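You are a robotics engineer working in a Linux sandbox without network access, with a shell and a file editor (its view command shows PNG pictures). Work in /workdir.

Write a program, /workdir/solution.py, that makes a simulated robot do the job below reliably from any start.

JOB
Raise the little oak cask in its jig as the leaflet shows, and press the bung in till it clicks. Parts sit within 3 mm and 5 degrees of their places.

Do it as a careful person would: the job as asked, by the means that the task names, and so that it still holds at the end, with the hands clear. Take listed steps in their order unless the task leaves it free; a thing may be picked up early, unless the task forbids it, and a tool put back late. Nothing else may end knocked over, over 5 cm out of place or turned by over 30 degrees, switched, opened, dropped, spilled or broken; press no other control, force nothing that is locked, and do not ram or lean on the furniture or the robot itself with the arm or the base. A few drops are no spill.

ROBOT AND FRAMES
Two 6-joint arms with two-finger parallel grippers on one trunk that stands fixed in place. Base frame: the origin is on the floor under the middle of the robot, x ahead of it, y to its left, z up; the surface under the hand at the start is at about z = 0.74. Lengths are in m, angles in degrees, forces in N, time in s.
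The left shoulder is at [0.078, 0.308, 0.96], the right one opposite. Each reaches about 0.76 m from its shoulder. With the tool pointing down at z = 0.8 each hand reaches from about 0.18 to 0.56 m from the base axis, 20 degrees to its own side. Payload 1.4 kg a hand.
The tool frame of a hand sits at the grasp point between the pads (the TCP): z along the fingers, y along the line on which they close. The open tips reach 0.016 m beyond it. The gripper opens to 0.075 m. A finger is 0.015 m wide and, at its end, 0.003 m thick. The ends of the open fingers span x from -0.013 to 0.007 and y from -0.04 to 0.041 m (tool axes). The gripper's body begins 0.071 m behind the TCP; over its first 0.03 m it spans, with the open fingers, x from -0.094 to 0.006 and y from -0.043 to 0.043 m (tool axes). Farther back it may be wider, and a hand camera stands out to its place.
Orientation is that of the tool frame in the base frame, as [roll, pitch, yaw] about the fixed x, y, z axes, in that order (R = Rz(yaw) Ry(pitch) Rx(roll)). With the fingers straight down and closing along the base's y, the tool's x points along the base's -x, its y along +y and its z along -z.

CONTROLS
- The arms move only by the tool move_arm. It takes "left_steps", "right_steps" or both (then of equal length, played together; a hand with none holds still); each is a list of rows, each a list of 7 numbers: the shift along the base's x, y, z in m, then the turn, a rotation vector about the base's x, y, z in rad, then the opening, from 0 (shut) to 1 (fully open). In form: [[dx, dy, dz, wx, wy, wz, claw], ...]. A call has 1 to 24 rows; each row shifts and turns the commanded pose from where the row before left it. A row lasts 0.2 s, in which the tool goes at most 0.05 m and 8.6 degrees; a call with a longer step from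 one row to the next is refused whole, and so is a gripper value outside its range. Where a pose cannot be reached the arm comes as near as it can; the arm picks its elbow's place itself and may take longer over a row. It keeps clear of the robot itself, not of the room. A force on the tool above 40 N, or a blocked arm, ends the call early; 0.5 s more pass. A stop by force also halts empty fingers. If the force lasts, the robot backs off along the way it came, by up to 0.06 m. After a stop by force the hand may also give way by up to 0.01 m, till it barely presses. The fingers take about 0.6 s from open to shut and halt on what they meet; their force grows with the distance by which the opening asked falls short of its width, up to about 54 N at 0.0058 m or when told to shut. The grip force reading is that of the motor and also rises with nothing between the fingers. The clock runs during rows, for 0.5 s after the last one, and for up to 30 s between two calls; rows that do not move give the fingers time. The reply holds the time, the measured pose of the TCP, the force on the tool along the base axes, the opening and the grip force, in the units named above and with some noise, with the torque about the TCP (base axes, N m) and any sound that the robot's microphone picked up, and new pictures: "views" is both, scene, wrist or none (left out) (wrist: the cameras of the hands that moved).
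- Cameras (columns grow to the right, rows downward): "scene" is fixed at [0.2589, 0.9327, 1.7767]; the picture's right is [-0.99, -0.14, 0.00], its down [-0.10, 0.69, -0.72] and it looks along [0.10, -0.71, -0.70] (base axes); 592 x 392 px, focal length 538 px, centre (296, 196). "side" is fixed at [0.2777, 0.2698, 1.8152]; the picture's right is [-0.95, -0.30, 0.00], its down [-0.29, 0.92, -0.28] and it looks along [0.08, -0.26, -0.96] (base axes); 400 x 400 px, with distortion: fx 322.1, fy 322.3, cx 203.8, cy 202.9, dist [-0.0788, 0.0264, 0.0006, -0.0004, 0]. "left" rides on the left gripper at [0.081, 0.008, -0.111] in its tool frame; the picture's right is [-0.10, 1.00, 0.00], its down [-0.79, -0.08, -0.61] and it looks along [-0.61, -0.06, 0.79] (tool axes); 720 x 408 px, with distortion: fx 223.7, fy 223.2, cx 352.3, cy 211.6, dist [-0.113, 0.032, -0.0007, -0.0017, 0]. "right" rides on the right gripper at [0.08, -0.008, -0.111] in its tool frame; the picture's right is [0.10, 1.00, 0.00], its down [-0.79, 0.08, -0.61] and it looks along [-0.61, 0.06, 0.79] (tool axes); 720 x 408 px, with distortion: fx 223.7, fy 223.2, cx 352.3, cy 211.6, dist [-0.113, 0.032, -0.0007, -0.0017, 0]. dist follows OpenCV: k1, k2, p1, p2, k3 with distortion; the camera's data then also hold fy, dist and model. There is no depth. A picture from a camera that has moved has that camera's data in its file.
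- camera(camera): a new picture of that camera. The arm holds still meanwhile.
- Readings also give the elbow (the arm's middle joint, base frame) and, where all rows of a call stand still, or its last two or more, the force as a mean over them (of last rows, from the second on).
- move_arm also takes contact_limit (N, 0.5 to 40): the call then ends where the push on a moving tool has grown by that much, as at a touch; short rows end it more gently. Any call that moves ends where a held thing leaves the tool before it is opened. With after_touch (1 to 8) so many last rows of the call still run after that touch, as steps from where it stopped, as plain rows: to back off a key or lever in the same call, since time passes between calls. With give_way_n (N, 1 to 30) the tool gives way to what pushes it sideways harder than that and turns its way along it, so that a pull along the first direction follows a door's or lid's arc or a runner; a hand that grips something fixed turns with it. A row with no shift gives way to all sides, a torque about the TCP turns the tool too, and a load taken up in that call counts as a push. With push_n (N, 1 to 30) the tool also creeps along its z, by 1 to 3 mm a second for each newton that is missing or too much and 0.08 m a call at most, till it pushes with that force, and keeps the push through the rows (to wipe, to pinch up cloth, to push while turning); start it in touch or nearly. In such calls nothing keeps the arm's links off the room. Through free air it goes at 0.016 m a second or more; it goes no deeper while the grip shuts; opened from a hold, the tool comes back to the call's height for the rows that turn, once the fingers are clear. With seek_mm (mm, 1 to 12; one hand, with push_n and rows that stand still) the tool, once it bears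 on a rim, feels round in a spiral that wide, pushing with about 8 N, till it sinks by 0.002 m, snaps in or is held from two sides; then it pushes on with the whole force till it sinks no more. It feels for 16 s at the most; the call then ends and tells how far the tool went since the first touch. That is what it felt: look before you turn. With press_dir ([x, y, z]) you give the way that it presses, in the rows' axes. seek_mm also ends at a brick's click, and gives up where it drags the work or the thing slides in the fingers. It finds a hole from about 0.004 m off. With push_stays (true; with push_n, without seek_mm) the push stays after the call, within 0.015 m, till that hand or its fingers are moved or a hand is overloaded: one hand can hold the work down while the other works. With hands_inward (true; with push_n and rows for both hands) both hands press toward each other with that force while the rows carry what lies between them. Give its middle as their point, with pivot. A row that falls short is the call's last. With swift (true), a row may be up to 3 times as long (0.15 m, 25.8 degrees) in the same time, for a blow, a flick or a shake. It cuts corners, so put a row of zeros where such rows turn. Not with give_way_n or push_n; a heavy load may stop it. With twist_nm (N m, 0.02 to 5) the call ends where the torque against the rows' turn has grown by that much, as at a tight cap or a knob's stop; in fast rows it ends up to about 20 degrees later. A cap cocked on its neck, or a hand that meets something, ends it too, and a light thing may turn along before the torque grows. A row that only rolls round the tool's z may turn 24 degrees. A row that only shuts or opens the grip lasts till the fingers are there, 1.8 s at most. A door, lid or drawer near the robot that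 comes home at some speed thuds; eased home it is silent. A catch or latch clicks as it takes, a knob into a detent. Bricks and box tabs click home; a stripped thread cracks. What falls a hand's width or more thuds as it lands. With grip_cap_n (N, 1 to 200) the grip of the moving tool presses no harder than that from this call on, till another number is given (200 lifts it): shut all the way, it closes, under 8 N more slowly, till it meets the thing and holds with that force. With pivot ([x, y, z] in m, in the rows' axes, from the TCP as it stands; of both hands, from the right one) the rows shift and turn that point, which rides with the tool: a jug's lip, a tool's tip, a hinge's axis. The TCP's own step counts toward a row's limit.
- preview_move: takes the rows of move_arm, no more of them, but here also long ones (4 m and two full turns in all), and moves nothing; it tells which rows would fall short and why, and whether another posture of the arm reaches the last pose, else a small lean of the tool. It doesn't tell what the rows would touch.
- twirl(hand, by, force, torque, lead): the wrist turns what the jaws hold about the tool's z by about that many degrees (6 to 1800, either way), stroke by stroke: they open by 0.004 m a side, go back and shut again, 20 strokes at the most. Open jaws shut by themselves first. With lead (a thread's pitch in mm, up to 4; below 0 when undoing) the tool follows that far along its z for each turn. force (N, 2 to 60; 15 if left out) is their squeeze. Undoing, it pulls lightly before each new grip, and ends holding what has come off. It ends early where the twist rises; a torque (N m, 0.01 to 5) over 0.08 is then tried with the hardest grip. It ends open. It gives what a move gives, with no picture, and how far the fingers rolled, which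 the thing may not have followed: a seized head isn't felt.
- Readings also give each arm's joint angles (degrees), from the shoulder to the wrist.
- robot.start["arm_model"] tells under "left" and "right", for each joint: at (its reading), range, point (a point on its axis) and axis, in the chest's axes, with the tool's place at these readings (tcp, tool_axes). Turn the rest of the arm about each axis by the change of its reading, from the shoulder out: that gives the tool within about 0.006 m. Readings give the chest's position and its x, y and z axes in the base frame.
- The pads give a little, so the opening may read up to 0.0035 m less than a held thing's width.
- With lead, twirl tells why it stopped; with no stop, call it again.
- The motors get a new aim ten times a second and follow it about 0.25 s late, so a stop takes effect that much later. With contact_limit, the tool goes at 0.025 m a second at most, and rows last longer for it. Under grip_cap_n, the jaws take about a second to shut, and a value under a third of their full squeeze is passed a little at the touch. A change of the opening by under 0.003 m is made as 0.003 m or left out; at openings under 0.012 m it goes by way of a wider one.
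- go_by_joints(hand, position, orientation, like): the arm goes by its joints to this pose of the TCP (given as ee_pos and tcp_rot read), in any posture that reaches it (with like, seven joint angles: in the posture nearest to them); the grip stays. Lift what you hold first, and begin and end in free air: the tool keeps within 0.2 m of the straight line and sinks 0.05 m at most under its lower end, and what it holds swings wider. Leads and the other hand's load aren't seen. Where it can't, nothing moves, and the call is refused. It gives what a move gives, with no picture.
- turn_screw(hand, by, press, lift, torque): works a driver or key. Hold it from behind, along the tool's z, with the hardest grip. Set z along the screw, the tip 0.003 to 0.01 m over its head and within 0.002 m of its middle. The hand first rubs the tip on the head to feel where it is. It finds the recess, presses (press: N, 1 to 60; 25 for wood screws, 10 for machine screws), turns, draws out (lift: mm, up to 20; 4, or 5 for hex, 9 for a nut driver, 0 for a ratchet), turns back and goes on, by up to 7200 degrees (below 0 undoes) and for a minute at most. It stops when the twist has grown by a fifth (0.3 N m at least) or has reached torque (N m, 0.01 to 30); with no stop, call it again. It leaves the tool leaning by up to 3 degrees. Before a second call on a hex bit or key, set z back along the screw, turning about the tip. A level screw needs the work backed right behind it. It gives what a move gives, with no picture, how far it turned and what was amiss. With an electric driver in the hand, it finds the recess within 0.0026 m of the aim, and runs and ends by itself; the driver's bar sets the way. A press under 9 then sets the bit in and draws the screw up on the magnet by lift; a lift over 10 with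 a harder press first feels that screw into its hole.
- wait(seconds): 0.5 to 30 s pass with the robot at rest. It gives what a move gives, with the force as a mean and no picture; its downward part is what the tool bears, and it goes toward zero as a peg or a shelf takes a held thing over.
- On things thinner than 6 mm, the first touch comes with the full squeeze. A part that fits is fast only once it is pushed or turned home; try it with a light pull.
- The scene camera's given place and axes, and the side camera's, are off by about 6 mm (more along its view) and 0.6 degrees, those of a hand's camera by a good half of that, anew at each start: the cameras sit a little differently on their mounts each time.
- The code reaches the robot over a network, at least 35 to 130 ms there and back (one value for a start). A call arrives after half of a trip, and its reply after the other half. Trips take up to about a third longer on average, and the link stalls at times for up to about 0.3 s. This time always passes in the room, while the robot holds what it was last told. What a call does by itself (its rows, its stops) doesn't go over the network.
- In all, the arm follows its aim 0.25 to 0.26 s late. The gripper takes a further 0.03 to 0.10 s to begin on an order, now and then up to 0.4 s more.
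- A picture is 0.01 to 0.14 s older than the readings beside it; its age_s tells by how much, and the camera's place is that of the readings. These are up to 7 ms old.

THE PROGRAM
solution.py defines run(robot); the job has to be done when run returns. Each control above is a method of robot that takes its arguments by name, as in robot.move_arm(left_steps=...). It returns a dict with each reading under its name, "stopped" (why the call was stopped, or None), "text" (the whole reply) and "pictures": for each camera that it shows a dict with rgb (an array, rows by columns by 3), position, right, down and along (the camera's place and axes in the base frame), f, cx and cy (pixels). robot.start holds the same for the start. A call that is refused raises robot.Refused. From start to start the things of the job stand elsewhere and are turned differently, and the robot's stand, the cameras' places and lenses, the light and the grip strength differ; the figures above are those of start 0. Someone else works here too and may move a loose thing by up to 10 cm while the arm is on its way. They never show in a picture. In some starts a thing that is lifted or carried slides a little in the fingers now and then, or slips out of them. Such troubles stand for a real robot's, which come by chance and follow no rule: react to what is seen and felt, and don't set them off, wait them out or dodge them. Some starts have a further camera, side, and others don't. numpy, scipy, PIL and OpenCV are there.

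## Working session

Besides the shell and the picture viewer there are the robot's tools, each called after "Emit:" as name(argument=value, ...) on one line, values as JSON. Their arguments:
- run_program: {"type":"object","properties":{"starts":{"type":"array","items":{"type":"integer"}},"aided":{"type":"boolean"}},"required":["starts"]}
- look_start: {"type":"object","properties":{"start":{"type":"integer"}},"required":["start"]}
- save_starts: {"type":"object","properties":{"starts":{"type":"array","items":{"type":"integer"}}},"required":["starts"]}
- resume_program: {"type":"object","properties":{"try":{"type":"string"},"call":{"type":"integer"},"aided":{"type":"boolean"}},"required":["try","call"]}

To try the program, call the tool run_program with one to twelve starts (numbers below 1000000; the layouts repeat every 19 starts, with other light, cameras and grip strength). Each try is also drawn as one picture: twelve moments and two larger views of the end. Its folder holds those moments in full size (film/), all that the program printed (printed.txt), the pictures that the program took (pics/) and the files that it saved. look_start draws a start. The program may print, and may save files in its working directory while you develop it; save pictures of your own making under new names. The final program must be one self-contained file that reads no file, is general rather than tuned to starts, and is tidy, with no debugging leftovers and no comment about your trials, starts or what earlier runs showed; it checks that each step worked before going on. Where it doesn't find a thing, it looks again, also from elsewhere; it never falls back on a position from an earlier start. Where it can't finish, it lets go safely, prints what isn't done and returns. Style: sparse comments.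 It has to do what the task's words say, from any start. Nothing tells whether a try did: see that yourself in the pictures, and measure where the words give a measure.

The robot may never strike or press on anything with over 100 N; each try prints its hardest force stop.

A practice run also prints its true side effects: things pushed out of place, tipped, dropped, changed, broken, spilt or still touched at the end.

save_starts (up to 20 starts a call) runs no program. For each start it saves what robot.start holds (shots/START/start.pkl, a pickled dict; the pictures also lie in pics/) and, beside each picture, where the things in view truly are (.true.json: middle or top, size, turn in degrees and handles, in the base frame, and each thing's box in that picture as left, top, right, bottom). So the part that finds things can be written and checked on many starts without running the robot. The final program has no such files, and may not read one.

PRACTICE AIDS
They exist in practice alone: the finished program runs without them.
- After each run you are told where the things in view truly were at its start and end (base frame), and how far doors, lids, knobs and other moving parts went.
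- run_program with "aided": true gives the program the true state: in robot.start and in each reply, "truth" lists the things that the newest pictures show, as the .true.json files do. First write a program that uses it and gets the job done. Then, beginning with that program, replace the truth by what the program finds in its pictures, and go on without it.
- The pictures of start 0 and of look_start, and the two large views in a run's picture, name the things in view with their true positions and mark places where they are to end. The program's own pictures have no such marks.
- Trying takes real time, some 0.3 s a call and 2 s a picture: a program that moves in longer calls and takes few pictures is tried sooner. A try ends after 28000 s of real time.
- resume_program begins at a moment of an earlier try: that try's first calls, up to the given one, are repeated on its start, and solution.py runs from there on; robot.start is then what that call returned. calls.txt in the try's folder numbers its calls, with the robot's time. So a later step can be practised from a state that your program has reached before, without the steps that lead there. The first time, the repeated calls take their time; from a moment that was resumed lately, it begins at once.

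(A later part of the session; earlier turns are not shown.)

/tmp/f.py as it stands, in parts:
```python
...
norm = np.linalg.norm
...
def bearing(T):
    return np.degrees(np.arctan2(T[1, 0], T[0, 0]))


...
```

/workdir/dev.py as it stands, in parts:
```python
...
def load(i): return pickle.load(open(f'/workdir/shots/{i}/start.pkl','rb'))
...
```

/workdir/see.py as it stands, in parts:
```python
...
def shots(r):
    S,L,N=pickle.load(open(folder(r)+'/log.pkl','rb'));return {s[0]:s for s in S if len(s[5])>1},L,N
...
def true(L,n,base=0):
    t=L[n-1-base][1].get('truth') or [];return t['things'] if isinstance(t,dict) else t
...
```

View /workdir/v/b.png

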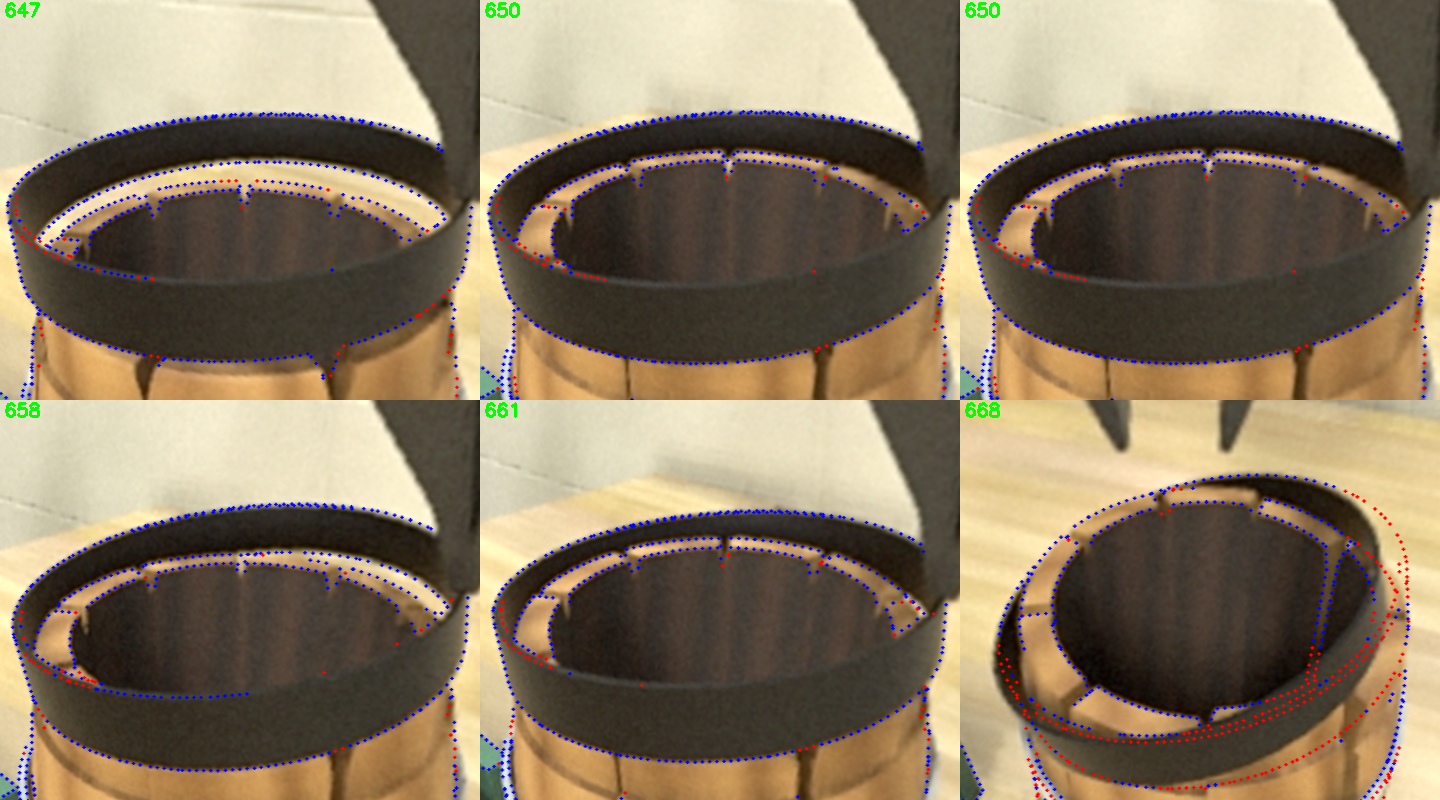

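View /workdir/v/a.png

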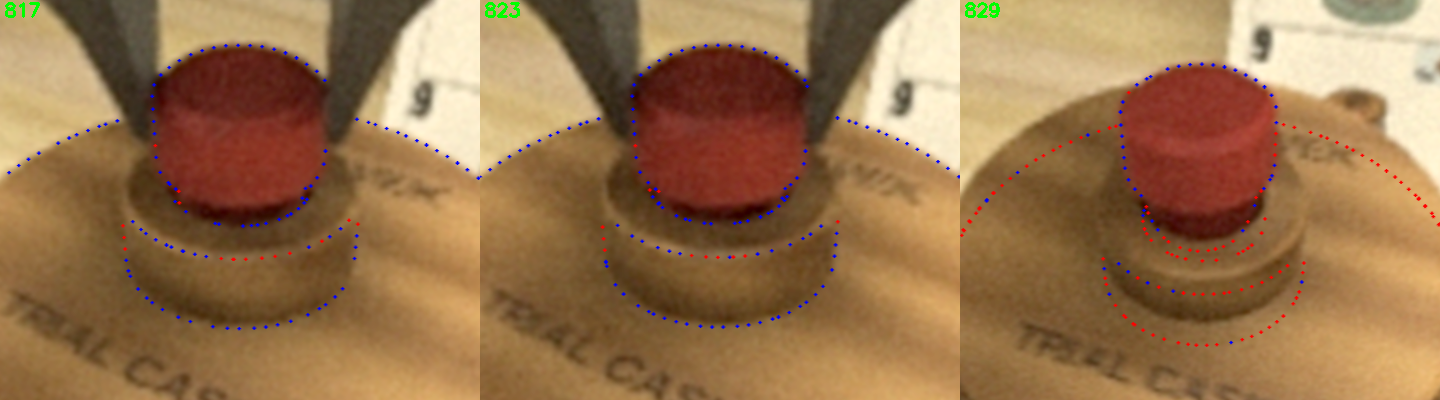

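```bash
cd /workdir; export OMP_NUM_THREADS=1; cat t29.py; python3 t29.py 036 030 2>&1 | cut -c1-200; grep -h "examined\|touch" runs/03[06]_*/notes.txt runs/029_*/notes.txt | cut -c1-120 | head -50
```

```text
from see import *
np.set_printoptions(precision=1,suppress=True,linewidth=220)
for f in sorted(glob.glob('runs/'+sys.argv[1]+'*')):
    r=f[5:]
    try: S,L,N=shots(r)
    except Exception as e: continue
    st={x[2]:x[0] for x in N if x[1]=='STEP'};out=[]
    for k in range(3,14):
        if k in st:
            n=max(j for j in S if j<=st[k]);s=S[n];x=[x for x in true(L,n) if 'bottom' in x['name']]
            t=next(t for t in s[5] if t[0]=='bottom');j=next(t for t in s[5] if t[0]=='jig')
            out.append('%4s/%4.1f'%('%d'%((x[0]['yaw']+180)%180-90) if x else '-',(bearing(t[1])+90)%180-90))
    print(r.ljust(12),'jig %.1f'%bearing(j[1]),*out)
036_start100 jig -0.1    1/ 0.2    1/ 0.5    1/ 0.3    1/ 0.2    1/ 1.0    1/ 0.5    1/-0.6    1/ 1.0    1/ 1.4    1/ 0.2    1/-0.1
036_start101 jig -0.3   -1/-0.4   -1/-0.5   -2/-2.2   -2/-2.0   -2/-1.9   -2/-2.6   -2/-2.6   -3/-2.7   -2/-2.3   -4/-3.4   -3/-1.2
036_start103 jig -0.6    0/-1.5    0/-1.1   -2/-1.9   -2/-2.3   -2/-2.1   -2/-2.7   -2/-2.9   -1/-1.5   -1/-0.3    0/-1.3    1/-0.7
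036_start104 jig -0.3    0/ 0.6    0/ 0.3    0/-0.2    0/-0.0   -1/-0.6   -1/-1.7   -5/-1.3   -5/-6.6   -3/-2.9   -3/-3.0   -3/-0.9
036_start105 jig -0.3   -1/-0.8   -1/-0.6    1/-1.6    1/ 0.6    1/ 0.7   -1/-1.0   -1/-1.8    1/-1.8    0/-0.7    0/-1.1    2/-0.5
036_start106 jig -0.3    1/ 0.5    1/ 0.6    2/ 0.8    3/ 2.2    3/ 2.7    3/ 2.2    2/ 0.5    2/ 1.3    1/ 1.3    1/ 0.4    1/-0.1
036_start107 jig -0.1    0/-0.5    0/-0.0   -2/-1.1   -2/-2.7   -2/-0.6   -2/-2.4   -2/-1.7   -2/-1.9    0/-1.5    0/-1.0    0/-0.3
036_start21  jig -0.0   -1/-0.5   -1/-0.5   -3/-2.6   -3/-2.6   -4/-2.5   -4/-4.3   -4/ 0.2   -4/-3.5   -5/-3.7   -4/-3.3   -4/-0.9
036_start34  jig -0.4   -1/-0.8   -1/-0.8   -1/-2.0   -1/-1.8   -1/-1.4   -2/-1.8   -1/-2.2   -1/-1.7   -2/-1.0   -1/-2.4   -1/-1.0
036_start35  jig 0.1    1/ 0.6    1/ 1.1   -3/-1.5   -3/-2.4   -3/-2.0   -3/-2.7   -3/-3.3   -3/-2.4   -2/-1.4   -2/-1.3   -3/-0.2
036_start37  jig 0.5   -5/-3.1   -5/-3.5   -5/-4.2   -5/-4.2   -4/-3.4   -4/-3.3   -7/-8.5   -7/-4.4   -7/-5.1   -7/-1.8   -7/ 0.0
036_start55  jig 0.1    0/-0.5    0/ 0.1    0/ 0.0    0/ 0.3    0/ 0.5    0/ 0.3    1/ 0.4    2/ 2.5    1/ 0.4    3/ 0.3    3/ 0.1
657 examined top hoop 0.8873 281 [-0.6  0.   0. ] 0.04116
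748 examined top hoop 0.7909 278 [-0.2 -0.   0. ] 0.08191
829 examined bung 0.6857 53 [-0.3  1.3 12. ] 1.454
668 examined top hoop 0.3655 267 [-2.1  0.3  6.7] 13.61
857 examined bung 0.8947 38 [-0.3  0.1  6.5] 6.956
851 examined bung 0.9176 39 [0.1 0.3 6.6] 5.08
773 examined bung 0.9756 41 [0.2 0.3 6.8] 5.914
677 examined top hoop 0.8175 293 [-0.3 -0.2 -0. ] 0.06958
732 examined top hoop 0.9142 248 [0.8 1.3 0. ] 0.02567
157 examined waist hoop 0.9685 372 [-0.5 -0.7  1.4] 3.475
157 touch right 0.003196 30
169 examined waist hoop 0.6687 378 [-0.1 -1.8  1. ] 2.518
169 touch right 0.002436 30
180 examined waist hoop 0.8961 381 [-0.3 -1.5  1. ] 0.1276
```

```bash
cd /workdir; cat src/e_kit.py; cat start0/pics/000_scene.true.json 2>/dev/null | head -c 1500; ls start0/pics shots/0/pics
```

```text
JIG_HEIGHT, STAVE_HEIGHT, RING, PITCH, RACK_FLOOR = np.array([16, 140, 47, 56, 8]) * MM


def round_thing(profile, stuff, n=48):
    return lathe(np.array(profile) * MM, stuff, n)


def prism(outline, ys, stuff):
    return loft([[(x * MM, y * MM, z * MM) for x, z in outline] for y in ys], stuff)


def jig_mesh():
    post = [(73, 0), (73, 46), (64, 46), (60.4, 40), (60.4, 36), (58, 36), (58, 12), (55.4, 6), (55.4, 0)]
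    posts = [moved(prism(post, (-6, 6), GREEN), pose(R=turn('z', a))) for a in range(45, 360, 90)]
    plate = [(0.1, -4), (15.5, -4), (16.4, 0), (78, 0), (78, -15.8), (0.1, -15.8)]
    return Mesh(round_thing(plate, GREEN, 64), *posts)


def rack_piece(count):
    half = count * 28 + 3.4
    channel = [(-18.8, 0), (18.8, 0), (18.8, 49.3), (8.4, 49.3), (8.4, 8), (-8.4, 8), (-8.4, 49.3), (-18.8, 49.3)]
    return prism(channel, np.linspace(-half, half, 2 * count), GREEN)


def rack_slots(count):
    return [pose((0.0013, (k - (count - 1) / 2) * PITCH, RACK_FLOOR), turn('z', 180)) for k in range(count)]


def stave_piece():
    """The origin is the middle of the foot; x points out of the cask."""
    half = [(0, 51, 2), (8, 51, 0), (15.8, 51, 0), (15.85, 53.4, 0), (33, 55.8, 0), (50, 56.2, 0), (50.05, 58.4, 0)]
    levels = half + [(70, 59.7, 0)] + [(140 - z, outer, inset) for z, outer, inset in half[::-1]]
    rings = []
    for z, outer, inset in levels:
        arcs = [(r, a * (19.9 - np.degrees(inset / r))) for r, way in ((outer, 1), (42.7, -1))
                for a in way * np.linspace(-1, 1, 5)]
        rings.append([polar(r * MM, a) + (-RING, 0, z * MM) for r, a in arcs])
    return loft(rings, [OAK] * 5 + [CHAR] * 4 + [OAK])


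def hoop_mesh(radius, height, stuff):
    return Mesh(round_thing([(radius - 1.7, 0), (radius, 0), (radius, height), (radius - 1.7, height)], stuff))


def finger_outline(width):
    # Rows: height, back edge, front edge, inner face, outer face.
    levels = np.array([(16, -3.8, 7, 0.1, 2.7), (4, -13.8, 7.2, 0, 4.5), (-15, -30, 7.6, 0.8, 8.3),
                       (-35, -47.4, 8, 1.7, 16.4), (-57, -86, 8.4, 2.6, 24.9)]) * MM
    return np.array([[(a, i, z), (b, i, z), (b, o, z), (a, o, z)] for z, a, b, i, o in levels]) + (0, width / 2, 0)


def hand_mesh(width):
    finger = finger_outline(width) - (0.0014, 0, 0.0023)
    y = 0.032 + max(width / 2, 0.025)
    body = [[(-0.094, -y, z), (0.013, -y, z), (0.013, y, z), (-0.094, y, z)] for z in (-0.13, -0.052)]
    return Mesh(loft(finger, FINGER), loft(finger * (1, -1, 1), FINGER), loft(body, HIDDEN))


MESH = {
    'jig': jig_mesh(),
    'stave': Mesh(stave_piece(), creases=False),
    'long rack': Mesh(rack_piece(5)),
    'short rack': Mesh(rack_piece(4)),
    'small hoop': hoop_mesh(54, 16, BLACK),
    'large hoop': hoop_mesh(59, 14, STEEL),
    'bottom': Mesh(round_thing([(0.1, 0), (14, 0), (14, 8.5), (42, 8.5), (42, 18), (39.3, 20.7), (0.1, 20.7)], OAK),
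                   prism([(-7.8, 20.7), (7.8, 20.7), (7.8, 34), (-7.8, 34)], (-31.6, 31.6), OAK)),
    'head': Mesh(round_thing([(11.6, 0), (39.3, 0), (42, 2.7), (42, 8), (52.5, 8), (52.5, 13.6), (51.2, 15.1),
                              (19.7, 15.1), (19.7, 29), (11.6, 29)], OAK)),
    'bung': Mesh(round_thing([(0.1, 0), (8.55, 0), (10.3, 4.7), (10.3, 14.1), (13.6, 14.1), (13.6, 26), (11.3, 28),
                              (0.1, 28)], RED, 24), creases=False),
}
# How a part may lie when it has fallen over: its kind, and its pose on the table with its top towards y.
FALLEN = {'stave on its back': ('stave', pose((0, -0.07, 0.0127), turn('yz', (90, 90)))),
          'stave on its face': ('stave', pose((0, -0.07, 0.0069), turn('zyz', (180, 90, 90)))),
          'bung on its side': ('bung', pose((0, -0.02, 0.0136), turn('yz', (90, 90))))}
MESH.update({form: Mesh((apply(T, MESH[kind].V), MESH[kind].F, MESH[kind].stuff), creases=False)
             for form, (kind, T) in FALLEN.items()})
SLOTS = {'long rack': rack_slots(5), 'short rack': rack_slots(4)}
STOCKED = Mesh(rack_piece(4), *[moved(stave_piece(), T) for T in rack_slots(4)])
shots/0/pics:
000_left.json
000_left.png
000_left.true.json
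000_right.json
000_right.png
000_right.true.json
000_scene.json
000_scene.png
000_scene.true.json
000_side.json
000_side.png
000_side.true.json

start0/pics:
000_left.json
000_left.png
000_right.json
000_right.png
000_scene.json
000_scene.png
000_side.json
000_side.png
```

```bash
cd /workdir; export OMP_NUM_THREADS=1; awk '/STEP 2 /{f=1} /STEP 4 /{f=0} f' runs/036_start37/notes.txt | cut -c1-220; for r in 030 029; do python3 t29.py $r 2>&1 | cut -c1-200; done; python3 - <<'E'
from see import *
S,L,N=shots('036_start37');st={x[2]:x[0] for x in N if x[1]=='STEP'}
for n in S:
    if st[2]<n<=st[4]:
        s=S[n];x=[x for x in true(L,n) if 'bottom' in x['name']];t=next(t for t in s[5] if t[0]=='bottom')
        print(n,s[1],x[0]['yaw'] if x else None,'%.1f'%bearing(t[1]),'%.2f'%t[2],t[3],t[4],'z %.0f'%(t[1][2,3]*1000))
E
```

```text
56 STEP 2 ('bottom',) 26
56 plan 0.01884 right bottom [423.1   8.8] lean 25 [0. 0. 0.]
69 grip bottom [-0.5  0.  -0.5 -0.  -0.2  0. ] 0.0633
71 held bottom 0.9539 234 0.0633 [ -3.8  -0.   40.2  -0.6 155.2  -0.5]
72 way [0.] [0. 0. 0.] [0. 0. 0.] [0. 0. 0.] [64.4 62.9 61. ]
74 held bottom 0.9233 239 0.0633 [ -3.8  -0.   40.4   0.  155.1  -0.5]
76 stair 14 [-0.3 -0.3  0.5 -0.1  0.2  0.3] 0.9025
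86 stair 3 [ 0.5 -0.2  1.7 -0.   0.2 -0.8] 0.8021
90 let go bottom 0.9515 226 [-0.1 -0.2  0.  -0.  -0.  -3.4]
90 STEP 3 ('waist hoop',) 33
90 plan 0.02004 left large hoop [389.3 327.5] lean 30 [  -0.   -0. -100.]
103 grip large hoop [ 1.4 -0.   0.5 -0.   0.1 -0. ] 0.0006
105 held large hoop 0.951 377 0.0006 [  58.4   -2.1   22.9 -109.2  112.7   31.6]
106 way [0.] [  -0.   -0. -160.] [  -0.   -0. -160.] [  -0.   -0. -160.] [64.3 62.4 60.1]
109 held large hoop 0.8914 367 0.0006 [  58.4   -1.6   23.1 -109.6  112.3   32.2]
120 stair 15 [ 0.9 -0.2 -0.3 -0.1  0.  -1.1] 0.9104
133 stair 3 [-0.  -0.7  0.3 -0.8 -0.2 -0.5] 0.9445
137 let go large hoop 0.9538 350 [-0.2 -0.3  0.1 -0.   0.  -0.5]
030_start22  jig -0.2    0/ 0.3    0/ 0.6   -3/-2.6   -4/-3.6   -4/-3.6   -3/-3.3   -2/-3.8   -2/-3.9   -3/-2.8   -3/-3.5   -3/-1.1
030_start27  jig -0.3   -1/-1.0   -1/-0.7   -2/-0.8   -2/-2.1   -2/-1.3   -1/-1.3   -1/-2.1   -1/-1.6    1/ 0.5    1/ 0.1    0/-0.3
030_start29  jig -0.4   -2/-2.0   -2/-1.7   -1/-2.0   -5/-4.4   -5/-4.3   -5/-5.2   -5/-5.0   -4/-4.1   -3/-2.9   -2/-1.9   -2/-0.9
030_start30  jig -0.3   -1/-0.8   -1/-0.7   -5/-4.9   -5/-5.4   -5/-4.8   -5/-5.0   -5/-4.9   -5/-5.0   -5/-4.5   -5/-4.4   -5/-1.3
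030_start31  jig -0.1    0/-0.5    0/-0.0    0/-0.6
030_start32  jig 0.2    0/ 0.3    0/ 0.7    0/ 0.2    0/ 0.3    0/-0.1    0/-0.3    0/-0.8    0/-0.2    0/ 0.5   -1/-1.4   -2/-0.2
030_start33  jig -0.1   -1/-0.5   -1/-0.3    0/-0.7   -1/-0.7   -1/-0.6   -1/-0.8   -1/-1.5    2/-1.0    1/ 0.5    2/ 0.4    3/ 0.0
030_start36  jig 0.1    0/-0.1    0/ 0.5    0/-0.3    0/ 0.2    0/ 0.2    1/ 0.9    1/ 0.2    1/ 1.1    1/ 1.8    2/ 1.3    2/ 0.4
030_start45  jig -0.4    0/-0.5    0/-0.4    2/ 0.8    2/ 1.0    2/ 1.9    2/ 1.5    2/ 0.9    2/ 1.8    3/ 2.2    3/ 1.1    0/-0.0
030_start48  jig -0.4   -1/-0.9   -1/-0.7   -2/-2.5   -2/-2.4   -2/-2.4   -2/-2.7   -2/-2.8   -2/-2.6   -3/-3.1   -4/-3.7   -3/-1.1
030_start49  jig -0.2    0/ 0.2    0/ 0.3    2/ 1.4    2/ 1.7    2/-0.8    2/ 1.5    2/ 1.0    3/ 2.7    3/ 2.2    3/ 1.7    3/ 0.4
030_start55  jig 0.1   -1/-0.5   -1/-0.3   -1/-0.9   -1/-0.7   -1/-0.3   -1/-1.0   -1/-1.3   -1/-0.5   -1/-0.6   -1/-1.4   -1/-0.4
029_start19  jig 0.6    1/ 0.8    1/ 1.6    2/ 2.4    2/ 2.1    2/ 2.4    2/ 2.7    1/-1.6    2/ 2.0    1/ 2.2    1/ 0.8    1/-0.5
029_start20  jig 0.2   -1/-1.3   -1/-1.4   -1/-1.1   -1/-1.0    0/-0.3    0/-0.1    0/-1.2    0/-0.3    0/ 0.3    0/-0.5    0/-1.1
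029_start21  jig 0.1   -3/-2.3   -3/-2.2   -3/-2.6   -2/-1.7   -2/-1.7   -2/-1.9   -2/-2.8   -2/-1.8   -1/-0.5   -1/-1.1   -1/-1.3
029_start23  jig 0.1   -3/-2.6   -3/-2.5   -3/-3.2   -3/-3.4   -3/-2.9   -3/-3.3   -3/-3.3   -2/-1.9   -5/-4.0   -5/-4.4   -6/-2.2
029_start24  jig -0.2   -3/-2.2   -3/-2.3   -2/-2.0   -2/-1.9   -2/-1.9   -2/-2.1   -2/-1.9   -2/-1.7   -1/-0.8   -1/-1.6   -1/-1.7
029_start25  jig -0.4   -2/-2.0   -2/-2.2   -1/-2.0   -2/-2.2   -4/-3.6   -3/-3.2   -3/-4.0   -3/-2.9   -3/-2.6   -3/-2.7   -3/-2.1
029_start26  jig -0.3   -1/-0.9   -1/-0.9   -2/-2.5   -2/-1.2    0/-2.9    1/-1.0    1/-4.3    1/ 0.9    2/ 2.4    3/ 1.1    3/-1.1
029_start28  jig -0.2   -2/-1.8   -2/-1.6    0/-0.8    0/-0.1    1/ 0.4    1/ 0.5    3/-0.5    2/ 2.5    3/ 2.2    3/ 0.6    3/-1.1
029_start34  jig -0.2   -2/-1.8   -2/-1.9   -2/-1.8   -2/-1.7   -2/-2.4   -2/-2.4   -2/-3.4   -2/-2.2   -2/-1.5   -2/-2.6   -2/-1.9
029_start35  jig -0.0   -2/-1.6   -2/-1.3   -1/-0.9   -1/-0.8   -1/-0.9   -1/-1.1    0/-1.5    0/-0.4    0/ 0.2    0/-0.9    1/-1.4
029_start36  jig 0.2   -1/-1.4   -1/-0.8   -1/-1.2   -1/-0.8   -1/-1.2   -1/-1.4   -1/-1.9    0/ 2.0    0/ 0.1    0/-0.2    0/-1.0
029_start37  jig 0.5   -3/-2.2   -3/-2.1   -6/-5.1   -6/-5.1   -7/-5.8   -6/-5.3   -8/-6.8   -8/-6.9   -8/-6.5   -8/-5.4   -8/-2.1
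58 right -78.0 12.5 0.95 224 False z 740
60 right -78.0 12.5 0.96 236 False z 740
62 right -78.0 12.5 0.97 234 False z 740
64 right -78.0 12.4 0.95 250 False z 740
66 right -78.0 12.4 0.93 251 False z 740
71 right -77.0 12.2 0.95 234 True z 756
74 right -89.0 0.9 0.92 239 True z 785
76 right -90.0 0.6 0.90 244 True z 766
77 right -90.0 0.7 0.91 239 True z 766
82 right -90.0 0.7 0.95 241 True z 754
86 right -91.0 -0.5 0.80 237 True z 757
90 right -95.0 -3.1 0.95 226 False z 752
93 left -95.0 -3.0 0.97 43 False z 752
95 left -95.0 -3.1 0.91 48 False z 752
97 left -95.0 -3.1 0.88 33 False z 752
100 left -95.0 -3.1 0.91 31 False z 752
105 left -95.0 -3.1 0.96 42 False z 752
109 left -95.0 -3.3 0.98 156 False z 752
111 left -95.0 -3.3 0.98 159 False z 752
116 left -95.0 -3.4 0.95 173 False z 752
120 left -95.0 -3.4 0.95 169 False z 752
121 left -95.0 -3.4 0.95 170 False z 752
125 left -95.0 -3.4 0.97 174 False z 752
133 left -95.0 -3.5 0.96 175 False z 752
137 left -95.0 -3.5 0.96 157 False z 752
```

View /workdir/start0/pics/000_side.png

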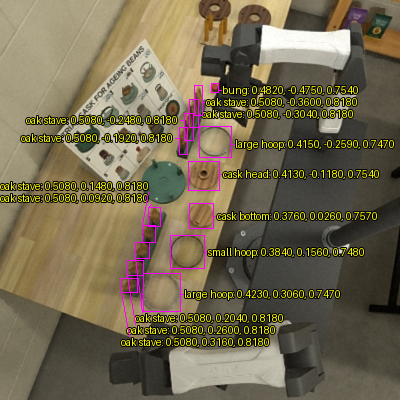

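```bash
cd /workdir; export OMP_NUM_THREADS=1; python3 - <<'E'
from see import *
np.set_printoptions(precision=1,suppress=True,linewidth=220)
for r,a,b in ('036_start37',76,91),('036_start101',655,665):
  S,L,N=shots(r)
  for n in range(a,b):
    k,x=L[n-1];print(n,len(k.get('right_steps',[])),np.array(x['right_joint angles']),np.array(x['right_ee_pos'])*1000,np.array(x['right_tcp_rot']),x['right_width'],x['right_ft_force'],x.get('heard'))
E
python3 see.py 036_start37 76,86,90 bottom:15 700 3
```

```text
76 1 [ 30.8  54.8   0.   63.2  38.2 104.6  30.1] [536.6 -39.5 814.6] [179.7  27.7 177.5] 0.0633 [0.8, -0.1, 0.4] None
77 1 [ 30.8  54.8   0.   63.2  38.2 104.6  30.1] [536.4 -39.5 814.4] [179.8  27.7 177.5] 0.0633 [0.2, -0.3, 1.3] None
78 3 [ 30.8  56.2   0.   63.2  37.4 104.6  30.3] [536.3 -40.1 803. ] [180.   27.2 177.4] 0.0633 [1.1, 0.7, -0.9] None
79 3 [ 30.8  56.2   0.   63.2  37.4 104.6  30.8] [536.2 -39.6 802.8] [179.8  27.2 176.9] 0.0633 [0.9, -0.3, -0.5] None
80 3 [ 30.7  56.2   0.   63.2  37.1 104.5  30.8] [537.1 -39.3 803. ] [179.6  27.4 176.8] 0.0633 [-0.2, -0.2, -0.3] None
81 3 [ 30.7  56.2   0.   63.2  37.3 104.2  30.3] [536.3 -39.4 802.9] [179.7  27.1 177.4] 0.0633 [-1.6, -0.4, -1.5] None
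82 1 [ 30.7  56.2   0.   63.2  37.2 104.3  30.3] [536.2 -39.3 803. ] [179.7  27.2 177.4] 0.0633 [1.4, 1.0, -0.2] None
83 3 [ 30.8  56.1   0.   63.2  37.3 105.1  30.9] [537.6 -40.7 804.1] [-179.9   27.6  176.7] 0.0633 [-3.1, -1.3, -2.9] None
84 3 [ 30.7  56.1   0.   63.   37.5 105.1  31.1] [537.5 -40.5 804.7] [180.   27.6 176.5] 0.0633 [-2.3, -1.2, -1.6] None
85 3 [ 30.8  56.1   0.   62.7  37.8 105.1  31.4] [537.9 -39.8 806.1] [179.8  27.6 176.2] 0.0633 [-1.5, -0.4, -1.4] None
86 1 [ 30.8  56.1   0.   62.7  37.8 105.1  31.4] [537.9 -39.6 806.1] [179.8  27.6 176.2] 0.0633 [-1.6, -1.6, -1.1] None
87 1 [ 30.8  56.1   0.   62.7  37.8 105.1  31.4] [538.  -39.6 806.2] [179.8  27.6 176.2] 0.0633 [1.1, -0.8, -0.8] None
88 2 [ 30.8  56.1   0.   62.7  37.9 105.1  31.4] [537.8 -39.5 806.2] [179.8  27.6 176.2] 0.075 [-3.2, -1.6, -0.4] None
89 11 [ 30.7  53.1   0.   57.9  45.2 105.1  31.3] [538.6 -40.9 851.7] [179.6  27.9 176. ] 0.075 [-1.1, 0.1, -2.4] None
90 1 [ 30.6  53.    0.   57.9  45.2 105.1  31.3] [538.8 -40.8 852.1] [179.5  27.9 176. ] 0.075 [0.0, -1.8, -1.6] None
655 3 [22.  32.4  0.  79.5 28.1 92.2  9.8] [553.4 -99.3 934.9] [ 174.    39.7 -170.7] 0.0002 [1.5, 1.2, -1.6] None
656 3 [22.  32.4  0.  79.5 28.1 92.3 10.4] [553.3 -98.9 935. ] [ 173.6   39.6 -171.5] 0.0002 [1.2, 0.4, -0.3] None
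657 3 [22.  32.4  0.  79.5 28.  92.3 10.4] [553.4 -98.9 934.7] [ 173.6   39.7 -171.5] 0.0002 [-1.5, -0.4, -0.7] None
658 1 [22.  32.4  0.  79.5 28.1 92.3 10.4] [553.3 -98.9 934.7] [ 173.6   39.6 -171.5] 0.0002 [-1.1, -0.4, -1.7] None
659 1 [22.  32.4  0.  79.5 28.1 92.3 10.4] [553.1 -99.  934.6] [ 173.6   39.5 -171.5] 0.0002 [-1.2, -0.2, -1.2] None
660 7 [20.6 35.6  0.  73.5 34.3 88.8 11.1] [ 555.  -101.4  932.2] [ 170.8   35.5 -173.1] 0.0 [-5.9, -1.8, -2.5] None
661 1 [20.6 35.6  0.  73.5 34.4 88.8 11.1] [ 554.9 -101.4  932.1] [ 170.7   35.5 -173.1] 0.0 [-5.5, -1.3, -2.0] None
662 3 [20.6 35.4  0.  73.4 34.5 88.9 11.3] [ 555.  -101.5  934.9] [ 170.6   35.7 -173.4] 0.0 [0.9, 0.5, -1.3] None
663 3 [20.1 34.8  0.  73.4 34.5 88.8 11.4] [ 556.6 -105.4  939.7] [ 170.3   36.2 -174.1] 0.0 [-1.1, 0.7, -1.3] None
664 1 [20.1 34.8  0.  73.4 34.5 88.8 11.4] [ 556.4 -104.9  939.8] [ 170.3   36.2 -174. ] 0.0 [-1.0, -0.6, -0.2] None
```

View /workdir/v/a.png

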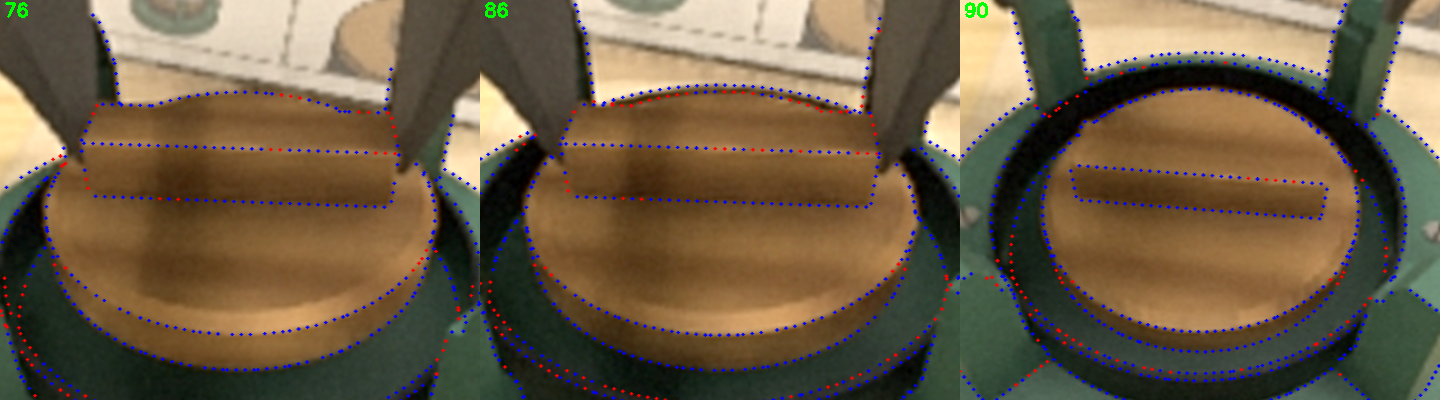

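```bash
cd /workdir; export OMP_NUM_THREADS=1; cat > t47.py <<'E'
from see import *
np.set_printoptions(precision=1,suppress=True,linewidth=220)
K=int(sys.argv[1])
for d in sorted(sum((glob.glob(f'runs/{r}*') for r in sys.argv[2:]),[])):
    S,L,N=pickle.load(open(d+'/log.pkl','rb'));st={x[2]:x[0] for x in N if x[1]=='STEP'}
    if K not in st: continue
    out=[];on=False
    for n in N:
        if n[1]=='STEP': on=n[2]==K
        if not on: continue
        if n[1]=='stair': out.append('(%.1f %+.1f %.1f°)'%(norm(n[3][:2]),n[3][2],norm(n[3][3:5])))
        if n[1]=='regained' and 'hoop' in n[2]: out.append('R%.1f°'%norm(n[5][3:5]))
        if n[1] in('setback','touch'): out.append(n[1].upper())
    print(d[5:].ljust(13),*out)
E
python3 t47.py 14 029 030 036; python3 t47.py 13 036
```

```text
029_start19   SETBACK (0.7 -0.4 1.9°) (0.4 -1.2 3.7°) (0.3 -0.9 0.5°) (0.4 +0.4 1.0°) (0.5 +0.6 0.9°)
029_start20   (0.7 +1.6 1.4°) (1.3 +0.1 1.4°) (0.5 +0.5 1.4°) (0.2 -0.1 1.0°) (0.6 -1.0 1.3°)
029_start21   (0.1 +0.4 0.7°) (1.7 +0.3 1.2°) (1.0 +0.9 1.3°) (1.0 +0.4 1.0°) (1.2 +0.6 1.6°)
029_start23   R0.7° (1.5 +0.2 0.3°) (1.0 +0.6 1.0°) (0.1 +1.3 1.0°) (0.2 +0.1 1.2°) (0.4 +0.0 1.3°)
029_start24   R4.2° (0.8 +1.5 0.2°) (2.2 -0.4 1.2°) (1.0 -0.1 0.5°) (0.2 +0.2 1.2°) (0.7 -0.9 1.3°)
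029_start25   R5.8° (0.5 -0.4 0.8°) (0.9 +0.8 1.0°) (1.2 -0.5 1.1°) SETBACK
029_start26   (1.4 +0.6 1.0°) (1.2 -1.5 1.1°) (0.6 +0.1 1.0°) (0.3 +0.5 1.0°) (0.4 -0.1 1.0°)
029_start28   (0.8 -2.6 2.1°) (0.9 +3.0 1.7°) (1.1 +0.9 1.4°) (0.2 -1.0 1.2°) (0.6 +0.3 1.4°)
029_start34   (0.3 -0.4 0.8°) (0.8 +1.5 0.7°) (0.2 +0.2 1.1°) (0.7 -0.3 1.1°) (0.4 +0.4 1.1°)
029_start35   (0.8 -1.0 1.4°) (0.5 -1.8 1.4°) (1.0 -1.1 1.7°) (0.2 +0.2 1.4°) (1.2 -1.6 1.3°)
029_start36   (0.5 -0.1 1.1°) (0.3 -0.5 2.1°) (1.3 -0.3 2.1°) (0.4 -0.5 2.1°) (0.6 -0.6 1.6°)
029_start37   (0.2 -0.2 1.2°) (0.9 -0.1 1.2°) (0.4 +0.8 0.7°) (0.2 +0.1 1.1°) (1.0 -1.3 1.3°)
030_start22   (0.6 +0.8 0.6°) (0.1 +0.3 1.0°) (0.2 +2.1 0.9°) (0.6 +1.3 2.9°) (1.1 -3.7 0.3°)
030_start27   (1.0 +1.2 0.3°) (0.5 +0.8 1.0°) (1.1 -1.5 1.8°) (0.6 +0.9 1.3°) (0.8 -0.9 1.8°)
030_start29   (1.0 -0.7 0.6°) (0.8 +0.4 1.2°) (0.9 +0.4 1.3°) (0.5 +1.1 1.3°) (0.5 +0.2 1.8°)
030_start30   (0.8 -0.1 0.7°) (0.2 +0.1 1.3°) (1.7 +0.5 0.7°) (0.5 -0.2 1.6°) (0.7 -0.6 1.9°)
030_start32   R6.9° R3.7° (1.6 -1.3 2.5°) SETBACK
030_start33   (1.1 +1.2 0.9°) (1.5 +0.2 1.7°) (1.5 -3.6 1.9°) (0.5 -0.1 1.1°) (0.8 -0.0 0.5°)
030_start36   (0.3 +0.2 1.7°) (1.0 +0.1 2.0°) (1.6 +1.1 1.9°) (0.5 -0.1 1.7°) (0.4 -0.2 1.5°)
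030_start45   (0.4 +3.2 0.4°) (0.8 +1.2 1.1°) (1.7 +0.8 1.2°) (0.3 +0.2 1.6°) (1.2 -1.0 1.2°)
030_start48   (1.6 -1.1 0.8°) (1.1 -0.5 1.0°) (0.9 -0.3 1.2°) (0.8 +0.2 1.5°) (0.5 -0.8 1.8°)
030_start49   SETBACK SETBACK (0.3 +0.2 0.8°) (0.6 +0.5 1.2°) (1.4 +0.6 1.4°) (0.4 -0.6 1.4°) (0.4 +0.3 1.5°)
030_start55   (0.7 -0.5 1.0°) (0.9 -0.6 1.4°) (1.5 +0.8 1.7°) (0.7 -0.4 1.3°) (0.9 +0.3 1.5°)
036_start100  (0.8 +0.5 0.9°) (1.6 +0.4 1.2°) (0.9 +1.3 0.9°) (0.8 -1.6 1.2°) (0.9 -1.0 1.4°)
036_start101  R0.5° R4.1° (0.7 -0.2 0.9°) R2.1° (1.6 -1.7 4.5°) R2.7° SETBACK
036_start103  R2.4° (2.1 -0.6 3.4°) (1.5 -0.3 0.5°) (0.7 -0.0 1.6°) (0.3 -0.4 3.1°) (0.8 -0.8 0.4°)
036_start104  (1.1 +0.6 1.2°) (1.0 +0.6 1.0°) (1.3 +0.5 1.3°) (0.4 -0.1 0.9°) (0.4 -0.2 1.4°)
036_start105  (0.6 -0.5 0.7°) (0.4 +0.1 2.0°) (1.2 -0.8 1.9°) (1.0 +0.5 1.3°) (1.3 +0.0 1.5°)
036_start106  (1.0 +1.2 0.9°) (0.3 -0.1 1.0°) (0.0 +2.3 0.9°) (0.6 -0.3 1.8°) (0.7 +1.8 1.1°)
036_start107  (0.7 +0.5 1.3°) (1.8 +0.9 1.9°) (0.6 +0.9 1.6°) (0.3 +1.8 1.8°) (1.0 -0.4 1.4°)
036_start21   (0.8 -0.5 1.4°) (0.9 -0.4 2.8°) (1.0 -1.1 2.4°) (0.6 -1.7 2.5°) (0.6 +0.8 2.6°)
036_start34   (0.6 +0.1 1.0°) (0.2 -1.2 1.1°) (0.9 +0.5 1.0°) (0.4 -0.2 1.3°) (0.7 -0.4 1.7°)
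036_start35   (1.3 +0.5 0.5°) (0.3 -0.8 0.5°) (0.6 +0.7 0.4°) (0.4 -0.1 1.3°) (1.0 -1.1 1.4°)
036_start37   (0.2 -0.2 0.1°) (1.9 -0.2 0.9°) (1.1 -0.1 0.7°) (0.8 -2.1 1.6°) (1.0 +2.1 0.6°)
036_start55   (0.5 +1.0 0.6°) (0.3 +0.3 1.2°) (0.6 +0.6 1.5°) (0.3 -0.3 1.4°) (0.7 -0.4 1.3°)
036_start100  R1.0° (0.2 +2.1 0.4°) (0.8 -1.5 1.3°) (1.1 -1.4 1.3°)
036_start101  (0.5 -1.0 0.2°) (0.2 +0.1 1.4°) (1.2 -1.2 0.7°)
036_start103  SETBACK (0.7 +0.0 0.6°) (0.6 -0.6 1.1°) (0.4 -0.1 1.2°)
036_start104  (0.9 -0.5 0.6°) (0.4 +0.4 1.8°) (1.2 -1.0 1.1°) (0.9 -0.2 0.6°) (0.3 -0.3 1.3°) (0.1 +0.3 0.8°)
036_start105  (1.6 +1.6 0.5°) (1.1 -2.2 1.7°) (0.6 -0.4 1.1°)
036_start106  (0.6 +2.6 0.1°) (0.4 -0.5 1.1°) (0.7 +0.3 0.7°)
036_start107  (0.5 +0.1 0.2°) (0.6 +0.3 1.2°) (0.7 -0.5 1.0°)
036_start21   (1.1 -0.3 0.6°) (0.6 +0.4 0.6°) (0.6 +0.3 0.8°)
036_start34   (0.8 +0.8 0.4°) (1.4 +0.4 1.0°) (0.3 +0.6 1.1°) (0.5 -0.3 1.1°)
036_start35   R4.3° (0.3 -0.1 2.8°) (0.6 +0.6 1.0°) (0.4 +0.2 0.8°)
036_start37   (0.5 -0.2 0.2°) (0.9 +0.4 1.0°) (0.5 -0.6 0.9°)
036_start55   R1.7° (0.7 -0.8 0.2°) (1.7 +0.4 1.4°) (0.1 +0.6 1.0°)
```

```bash
cd /workdir; cat src/d_mesh.py | sed -n 95,235p; cat exp/inject.py; cat t41.py
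```

```text
        k1, k2, p1, p2, k3 = self.k
        r = x * x + y * y
        g = 1 + r * (k1 + r * (k2 + r * k3))
        return np.stack([x * g + 2 * p1 * x * y + p2 * (r + 2 * x * x),
                         y * g + 2 * p2 * x * y + p1 * (r + 2 * y * y)], -1) * self.f + self.c

    def rays(self, uv):
        uv = np.array(uv, float).reshape(-1, 1, 2)
        K = np.array([[self.f[0], 0, self.c[0]], [0, self.f[1], self.c[1]], [0, 0, 1]])
        n = cv2.undistortPointsIter(uv, K, self.k, None, None, (1, 25, 0)) if len(uv) else uv
        return np.c_[n.reshape(-1, 2), np.ones(len(n))]

    def inside(self, uv, margin):
        return np.all((uv > margin) & (uv < self.size - 1 - margin), -1)


def camera_pose(pic):
    axes = np.array([pic['right'], pic['down'], pic['along']], float).T
    return pose(pic['position'], Rot.from_matrix(axes).as_matrix())


class Scene:
    """Meshes at their poses, as one camera sees them."""

    def __init__(self, lens, camera, placed):
        self.lens, self.camera, self.placed, self.front = lens, camera, [], []
        faces = []
        for mesh, T in placed:
            C = inv(camera) @ T
            front = np.einsum('ij,ij->i', mesh.N, inv(C)[:3, 3] - mesh.V[mesh.F[:, 0]]) > 0
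            P = apply(C, mesh.V)[mesh.F]
            keep = front & (P[..., 2].min(1) > 0.008) & (np.abs(np.linalg.det(P)) > 1e-15)
            faces.append((P[keep], mesh.stuff[keep], mesh.N[keep] @ T[2, :3]))
            self.placed.append((mesh, C))
            self.front.append(front)
        P, stuff, up = map(np.concatenate, zip(*faces))
        self.stuff, self.up = np.r_[stuff, TABLE], np.r_[up, 1]
        flat = (P[..., :2] / P[..., 2:]).astype('f4')
        self.low, self.high = flat.min(1), flat.max(1)
        self.solve = inv(P.transpose(0, 2, 1))

    def cast(self, rays):
        """Depth at which each ray (z = 1) first meets a face, and that face; -1 is the background."""
        depth, face = np.full(len(rays), np.inf), np.full(len(rays), -1)
        order = np.argsort(rays[:, 0])
        for part in np.array_split(order, len(order) // 150 + 1) if len(order) else []:
            xy = rays[part, :2].astype('f4')
            near = np.flatnonzero(((self.high >= xy.min(0)) & (self.low <= xy.max(0))).all(1))
            (x, y), lo, hi = xy.T[:, :, None], self.low[near], self.high[near]
            i, j = np.nonzero((x >= lo[:, 0]) & (x <= hi[:, 0]) & (y >= lo[:, 1]) & (y <= hi[:, 1]))
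            i, j = part[i], near[j]
            w = np.einsum('nij,nj->ni', self.solve[j], rays[i])
            hit = w.min(1) >= 0
            z = 1 / w[hit].sum(1)
            far_first = np.argsort(-z)
            i = i[hit][far_first]
            depth[i], face[i] = z[far_first], j[hit][far_first]
        return depth, face

    def outline(self, index, spacing=3.0):
        """Points on the visible edges of one mesh, with the step in colour to be expected across each."""
        mesh, C = self.placed[index]
        front = self.front[index][mesh.EF]
        edges = np.flatnonzero((front[:, 0] != front[:, 1]) | (front.all(1) & mesh.drawn))
        ends = apply(C, mesh.V[mesh.E[edges]])
        uv = self.lens.pixels(ends)
        ok = (ends[..., 2].min(1) > 0.015) & self.lens.inside(uv, -80).all(1)
        edges, uv = edges[ok], uv[ok]
        length = np.r_[0, np.cumsum(norm(uv[:, 1] - uv[:, 0], axis=1))]
        at = np.arange(spacing / 2, length[-1], spacing)
        k = np.searchsorted(length, at) - 1
        t = ((at - length[k]) / (length[k + 1] - length[k]))[:, None]
        a, b = mesh.V[mesh.E[edges[k]].T]
        X = a + (b - a) * t
        P = apply(C, X)
        uv = self.lens.pixels(P)
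        d = self.lens.pixels(apply(C, X + (b - a) * 0.01)) - uv
        normal = d[:, ::-1] * [1, -1] / (norm(d, axis=1)[:, None] + 1e-12)
        ok = self.lens.inside(uv, 4)
        ok[ok] = self.cast(P[ok] / P[ok, 2:])[0] > P[ok, 2] - 4e-4
        rise = apply(self.camera, P)[:, 2] - self.camera[2, 3]
        high = self.camera[2, 3] + rise - TABLE_Z > -0.07 * rise / norm(P, axis=1)
        out = select(dict(X=X, uv=uv, normal=normal, high=high), ok)
        beside = out['uv'][:, None] + out['normal'][:, None] * np.array([[-2.6], [-0.7], [0.7], [2.6]])
        face = self.cast(self.lens.rays(beside))[1].reshape(-1, 4)
        stuff = self.stuff[face]
        shade = SHADE[stuff] * (np.maximum(self.up[face], -0.2)[..., None] - 1)
        backdrop = ((stuff == TABLE) & out['high'][:, None])[..., None]
        colours = np.array([COLOUR[stuff] + shade * dim + backdrop * behind
                            for dim, behind in zip((1, 0.2, 0.6, 1, 0.2), BACKDROPS)])
        steps = np.einsum('k,vnkc->nvc', [-0.8, -0.2, 0.2, 0.8], colours)
        share = np.einsum('nkc,nc->nk', np.diff(colours[0], axis=1), steps[:, 0])
        rival = np.abs(share[:, ::2]).max(1)
        steps = steps @ CONTRAST.T
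        out['step'], out['lone'], out['border'] = steps[:, 0], share[:, 1] > 2 * rival, stuff[:, 1] != stuff[:, 2]
        mirrored = steps[:, :1] * np.where((stuff == BLACK).any(1)[:, None, None], (1, 0, 0), 1)
        steps = np.concatenate([steps, mirrored], 1)
        out['steps'] = np.where(norm(steps, axis=2, keepdims=True) > 0.7, steps, steps[:, :1])
        clear = (share[:, 1] > 0.8 * rival) & (norm(out['step'], axis=1) > 0.7)
        return select(out, clear & (stuff != HIDDEN).all(1))


def select(points, keep):
    return {k: v[keep] for k, v in points.items()}


def sample(image, uv):
    uv = uv.astype('f4')
    return cv2.remap(image, uv[..., 0], uv[..., 1], cv2.INTER_LINEAR, borderMode=cv2.BORDER_REPLICATE)


def likeness(seen, expected):
    """How well steps in colour match the expected ones, from 0 to 1."""
    size = norm(expected, axis=-1)
    along = (seen * expected).sum(-1) / size
    astray = np.sqrt(np.maximum((seen * seen).sum(-1) - along ** 2, 0))
    return np.clip((along - 0.6 * astray) / (0.6 * size), 0, 1)


class Picture:
    def __init__(self, pic):
        self.lens = Lens(pic)
        self.rgb = cv2.GaussianBlur(pic['rgb'].astype('f4'), (0, 0), 0.6)
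        self.tone = np.log(self.rgb + 12) @ CONTRAST.T.astype('f4')

    def edges(self, points, reach):
        """Offset along each point's normal to the edge that suits it best, and how well it does."""
        offsets = np.arange(-np.ceil(reach) - 2, np.ceil(reach) + 2.1, 0.5)
        n = points['normal'][:, None]
        uv = points['uv'][:, None] + n * offsets[:, None]
        rgb = sum(sample(self.rgb, uv + n[..., ::-1] * [s, -s]) for s in (-1, 0, 1)) / 3
        tone = np.log(rgb + 12) @ CONTRAST.T
        suits = likeness((tone[:, 8:] - tone[:, :-8])[:, None], points['steps'][:, :, None]).max(1)
        slope = rgb[:, 2:] - rgb[:, :-2]
        step = rgb[:, 8:] - rgb[:, :-8]
        step /= norm(step, axis=2, keepdims=True) + 1e-6
        a, b, c = ((slope[:, k:slope.shape[1] - 6 + k] * step).sum(2) for k in (2, 3, 4))
        merit = ((b >= a) & (b > c)) * suits * np.sqrt(np.maximum(b, 0)) * np.exp(-(offsets[4:-4] / reach) ** 2)
        k = np.arange(len(merit)), merit.argmax(1)
        fine = 0.25 * (a[k] - c[k]) / np.minimum(a[k] - 2 * b[k] + c[k], -1e-6)
        return offsets[4:-4][k[1]] + np.clip(fine, -0.5, 0.5), suits[k] * (merit[k] > 0)
# practice only: lets go of a part on the way, to try the recovery
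DROPS={};RNG=[None]
_bring=Cooper.bring;_follow=Arm.follow;ARMED=[None]
def bring(self,hand,seat,ways):
    if RNG[0] is None: RNG[0]=np.random.default_rng(int(abs(self.left.robot.start['left_ee_pos'][0])*1e4))
    key=len(self.fitted)
    if hand.held.kind in DROP_KINDS and key not in DROPS: DROPS[key]=1;ARMED[0]=hand
    try: return _bring(self,hand,seat,ways)
    finally: ARMED[0]=None
def follow(self,path,rest=3,**o):
    if ARMED[0] is self:
        ARMED[0]=None;P=np.array([self.tool(q)[:3,3] for q in path]);ok=np.flatnonzero(norm(P[:,:2]-(.54,-.05),axis=1)>.14)
        if len(ok)>2:
            k=RNG[0].integers(2,max(4,ok[-1]//2));_follow(self,path[:k+1],0);self.fingers(self.hold.opening);self.lost=True;note('inject',self.held.T[:3,3]*1000)
            raise Halted('injected drop')
    return _follow(self,path,rest,**o)
Cooper.bring=bring;Arm.follow=follow
DROP_KINDS=('stave',)
from see import *
np.set_printoptions(precision=1,suppress=True,linewidth=220)
class Cam:
    def __init__(s,est,T): s.est,s.C=est,T
    def camera(s): return s.C
    def camera_motion(s): return np.zeros((6,len(s.est.x)))
def fit(f,up):
    p=pic(f);pc=Picture(p);est=Filter();cam=Cam(est,camera_pose(p));C=cam.C
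    ray=C[:3,:3]@pc.lens.rays([(358,185)])[0];ray/=norm(ray);best=None
    for d in .135,.15,.165:
      for dz in 0,:
        est=Filter();cam=Cam(est,C);P=C[:3,3]+ray*d-(0,0,.016)
        bung=Thing(est,'bung',pose(P),spread(6,[4,4,0]));align(est,cam,pc,[bung],rough=True)
        head=Thing(est,'head',pose(bung.T[:3,3]-(0,0,.015+up*MM)),spread(4,[3,3,0]));align(est,cam,pc,[head],[bung],rough=True)
        for _ in range(2):
            bung.shake(spread(3,[3,3,0]));head.shake(spread(3,[3,3,0]));align(est,cam,pc,[bung,head])
        if best is None or bung.seen+head.seen>best[0]: best=bung.seen+head.seen,bung,head
    _,bung,head=best;yaw=np.degrees(np.arctan2(C[1,2],C[0,2]))
    z=head.T[:3,2];x=polar(1,yaw);x-=z*(x@z);x/=norm(x);H=pose(head.T[:3,3],np.c_[x,np.cross(z,x),z])
    o=apply(inv(H),bung.T[:3,3])*1000-(0,0,15);a=np.degrees(H[:3,:3].T@bung.T[:3,2])[:2]
    print(f,'seen %.2f %.2f'%(bung.seen,head.seen),'foot',o,'lean(ahead,left)',a,'head z',np.degrees(turn('z',-yaw)@z)[:2],head.T[:3,3]*1000)
    bung.kind
    im=zoomed(p,C,[Still(t.mesh,t.T) for t in(bung,head)],bung.T[:3,3]+(0,0,.01),800,(320,280));cv2.putText(im,f[-20:],(4,16),0,.5,(0,255,0),1);return im
if __name__=='__main__':
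    ims=[fit(f'runs/033_start{s}/pics/{n}_right.png',u) for s,n,u in[(105,869,16),(105,875,5),(105,889,5),(105,903,5),(105,915,5),(103,1006,16),(103,1012,5),(103,1026,5)]]
    grid(ims,4)
```

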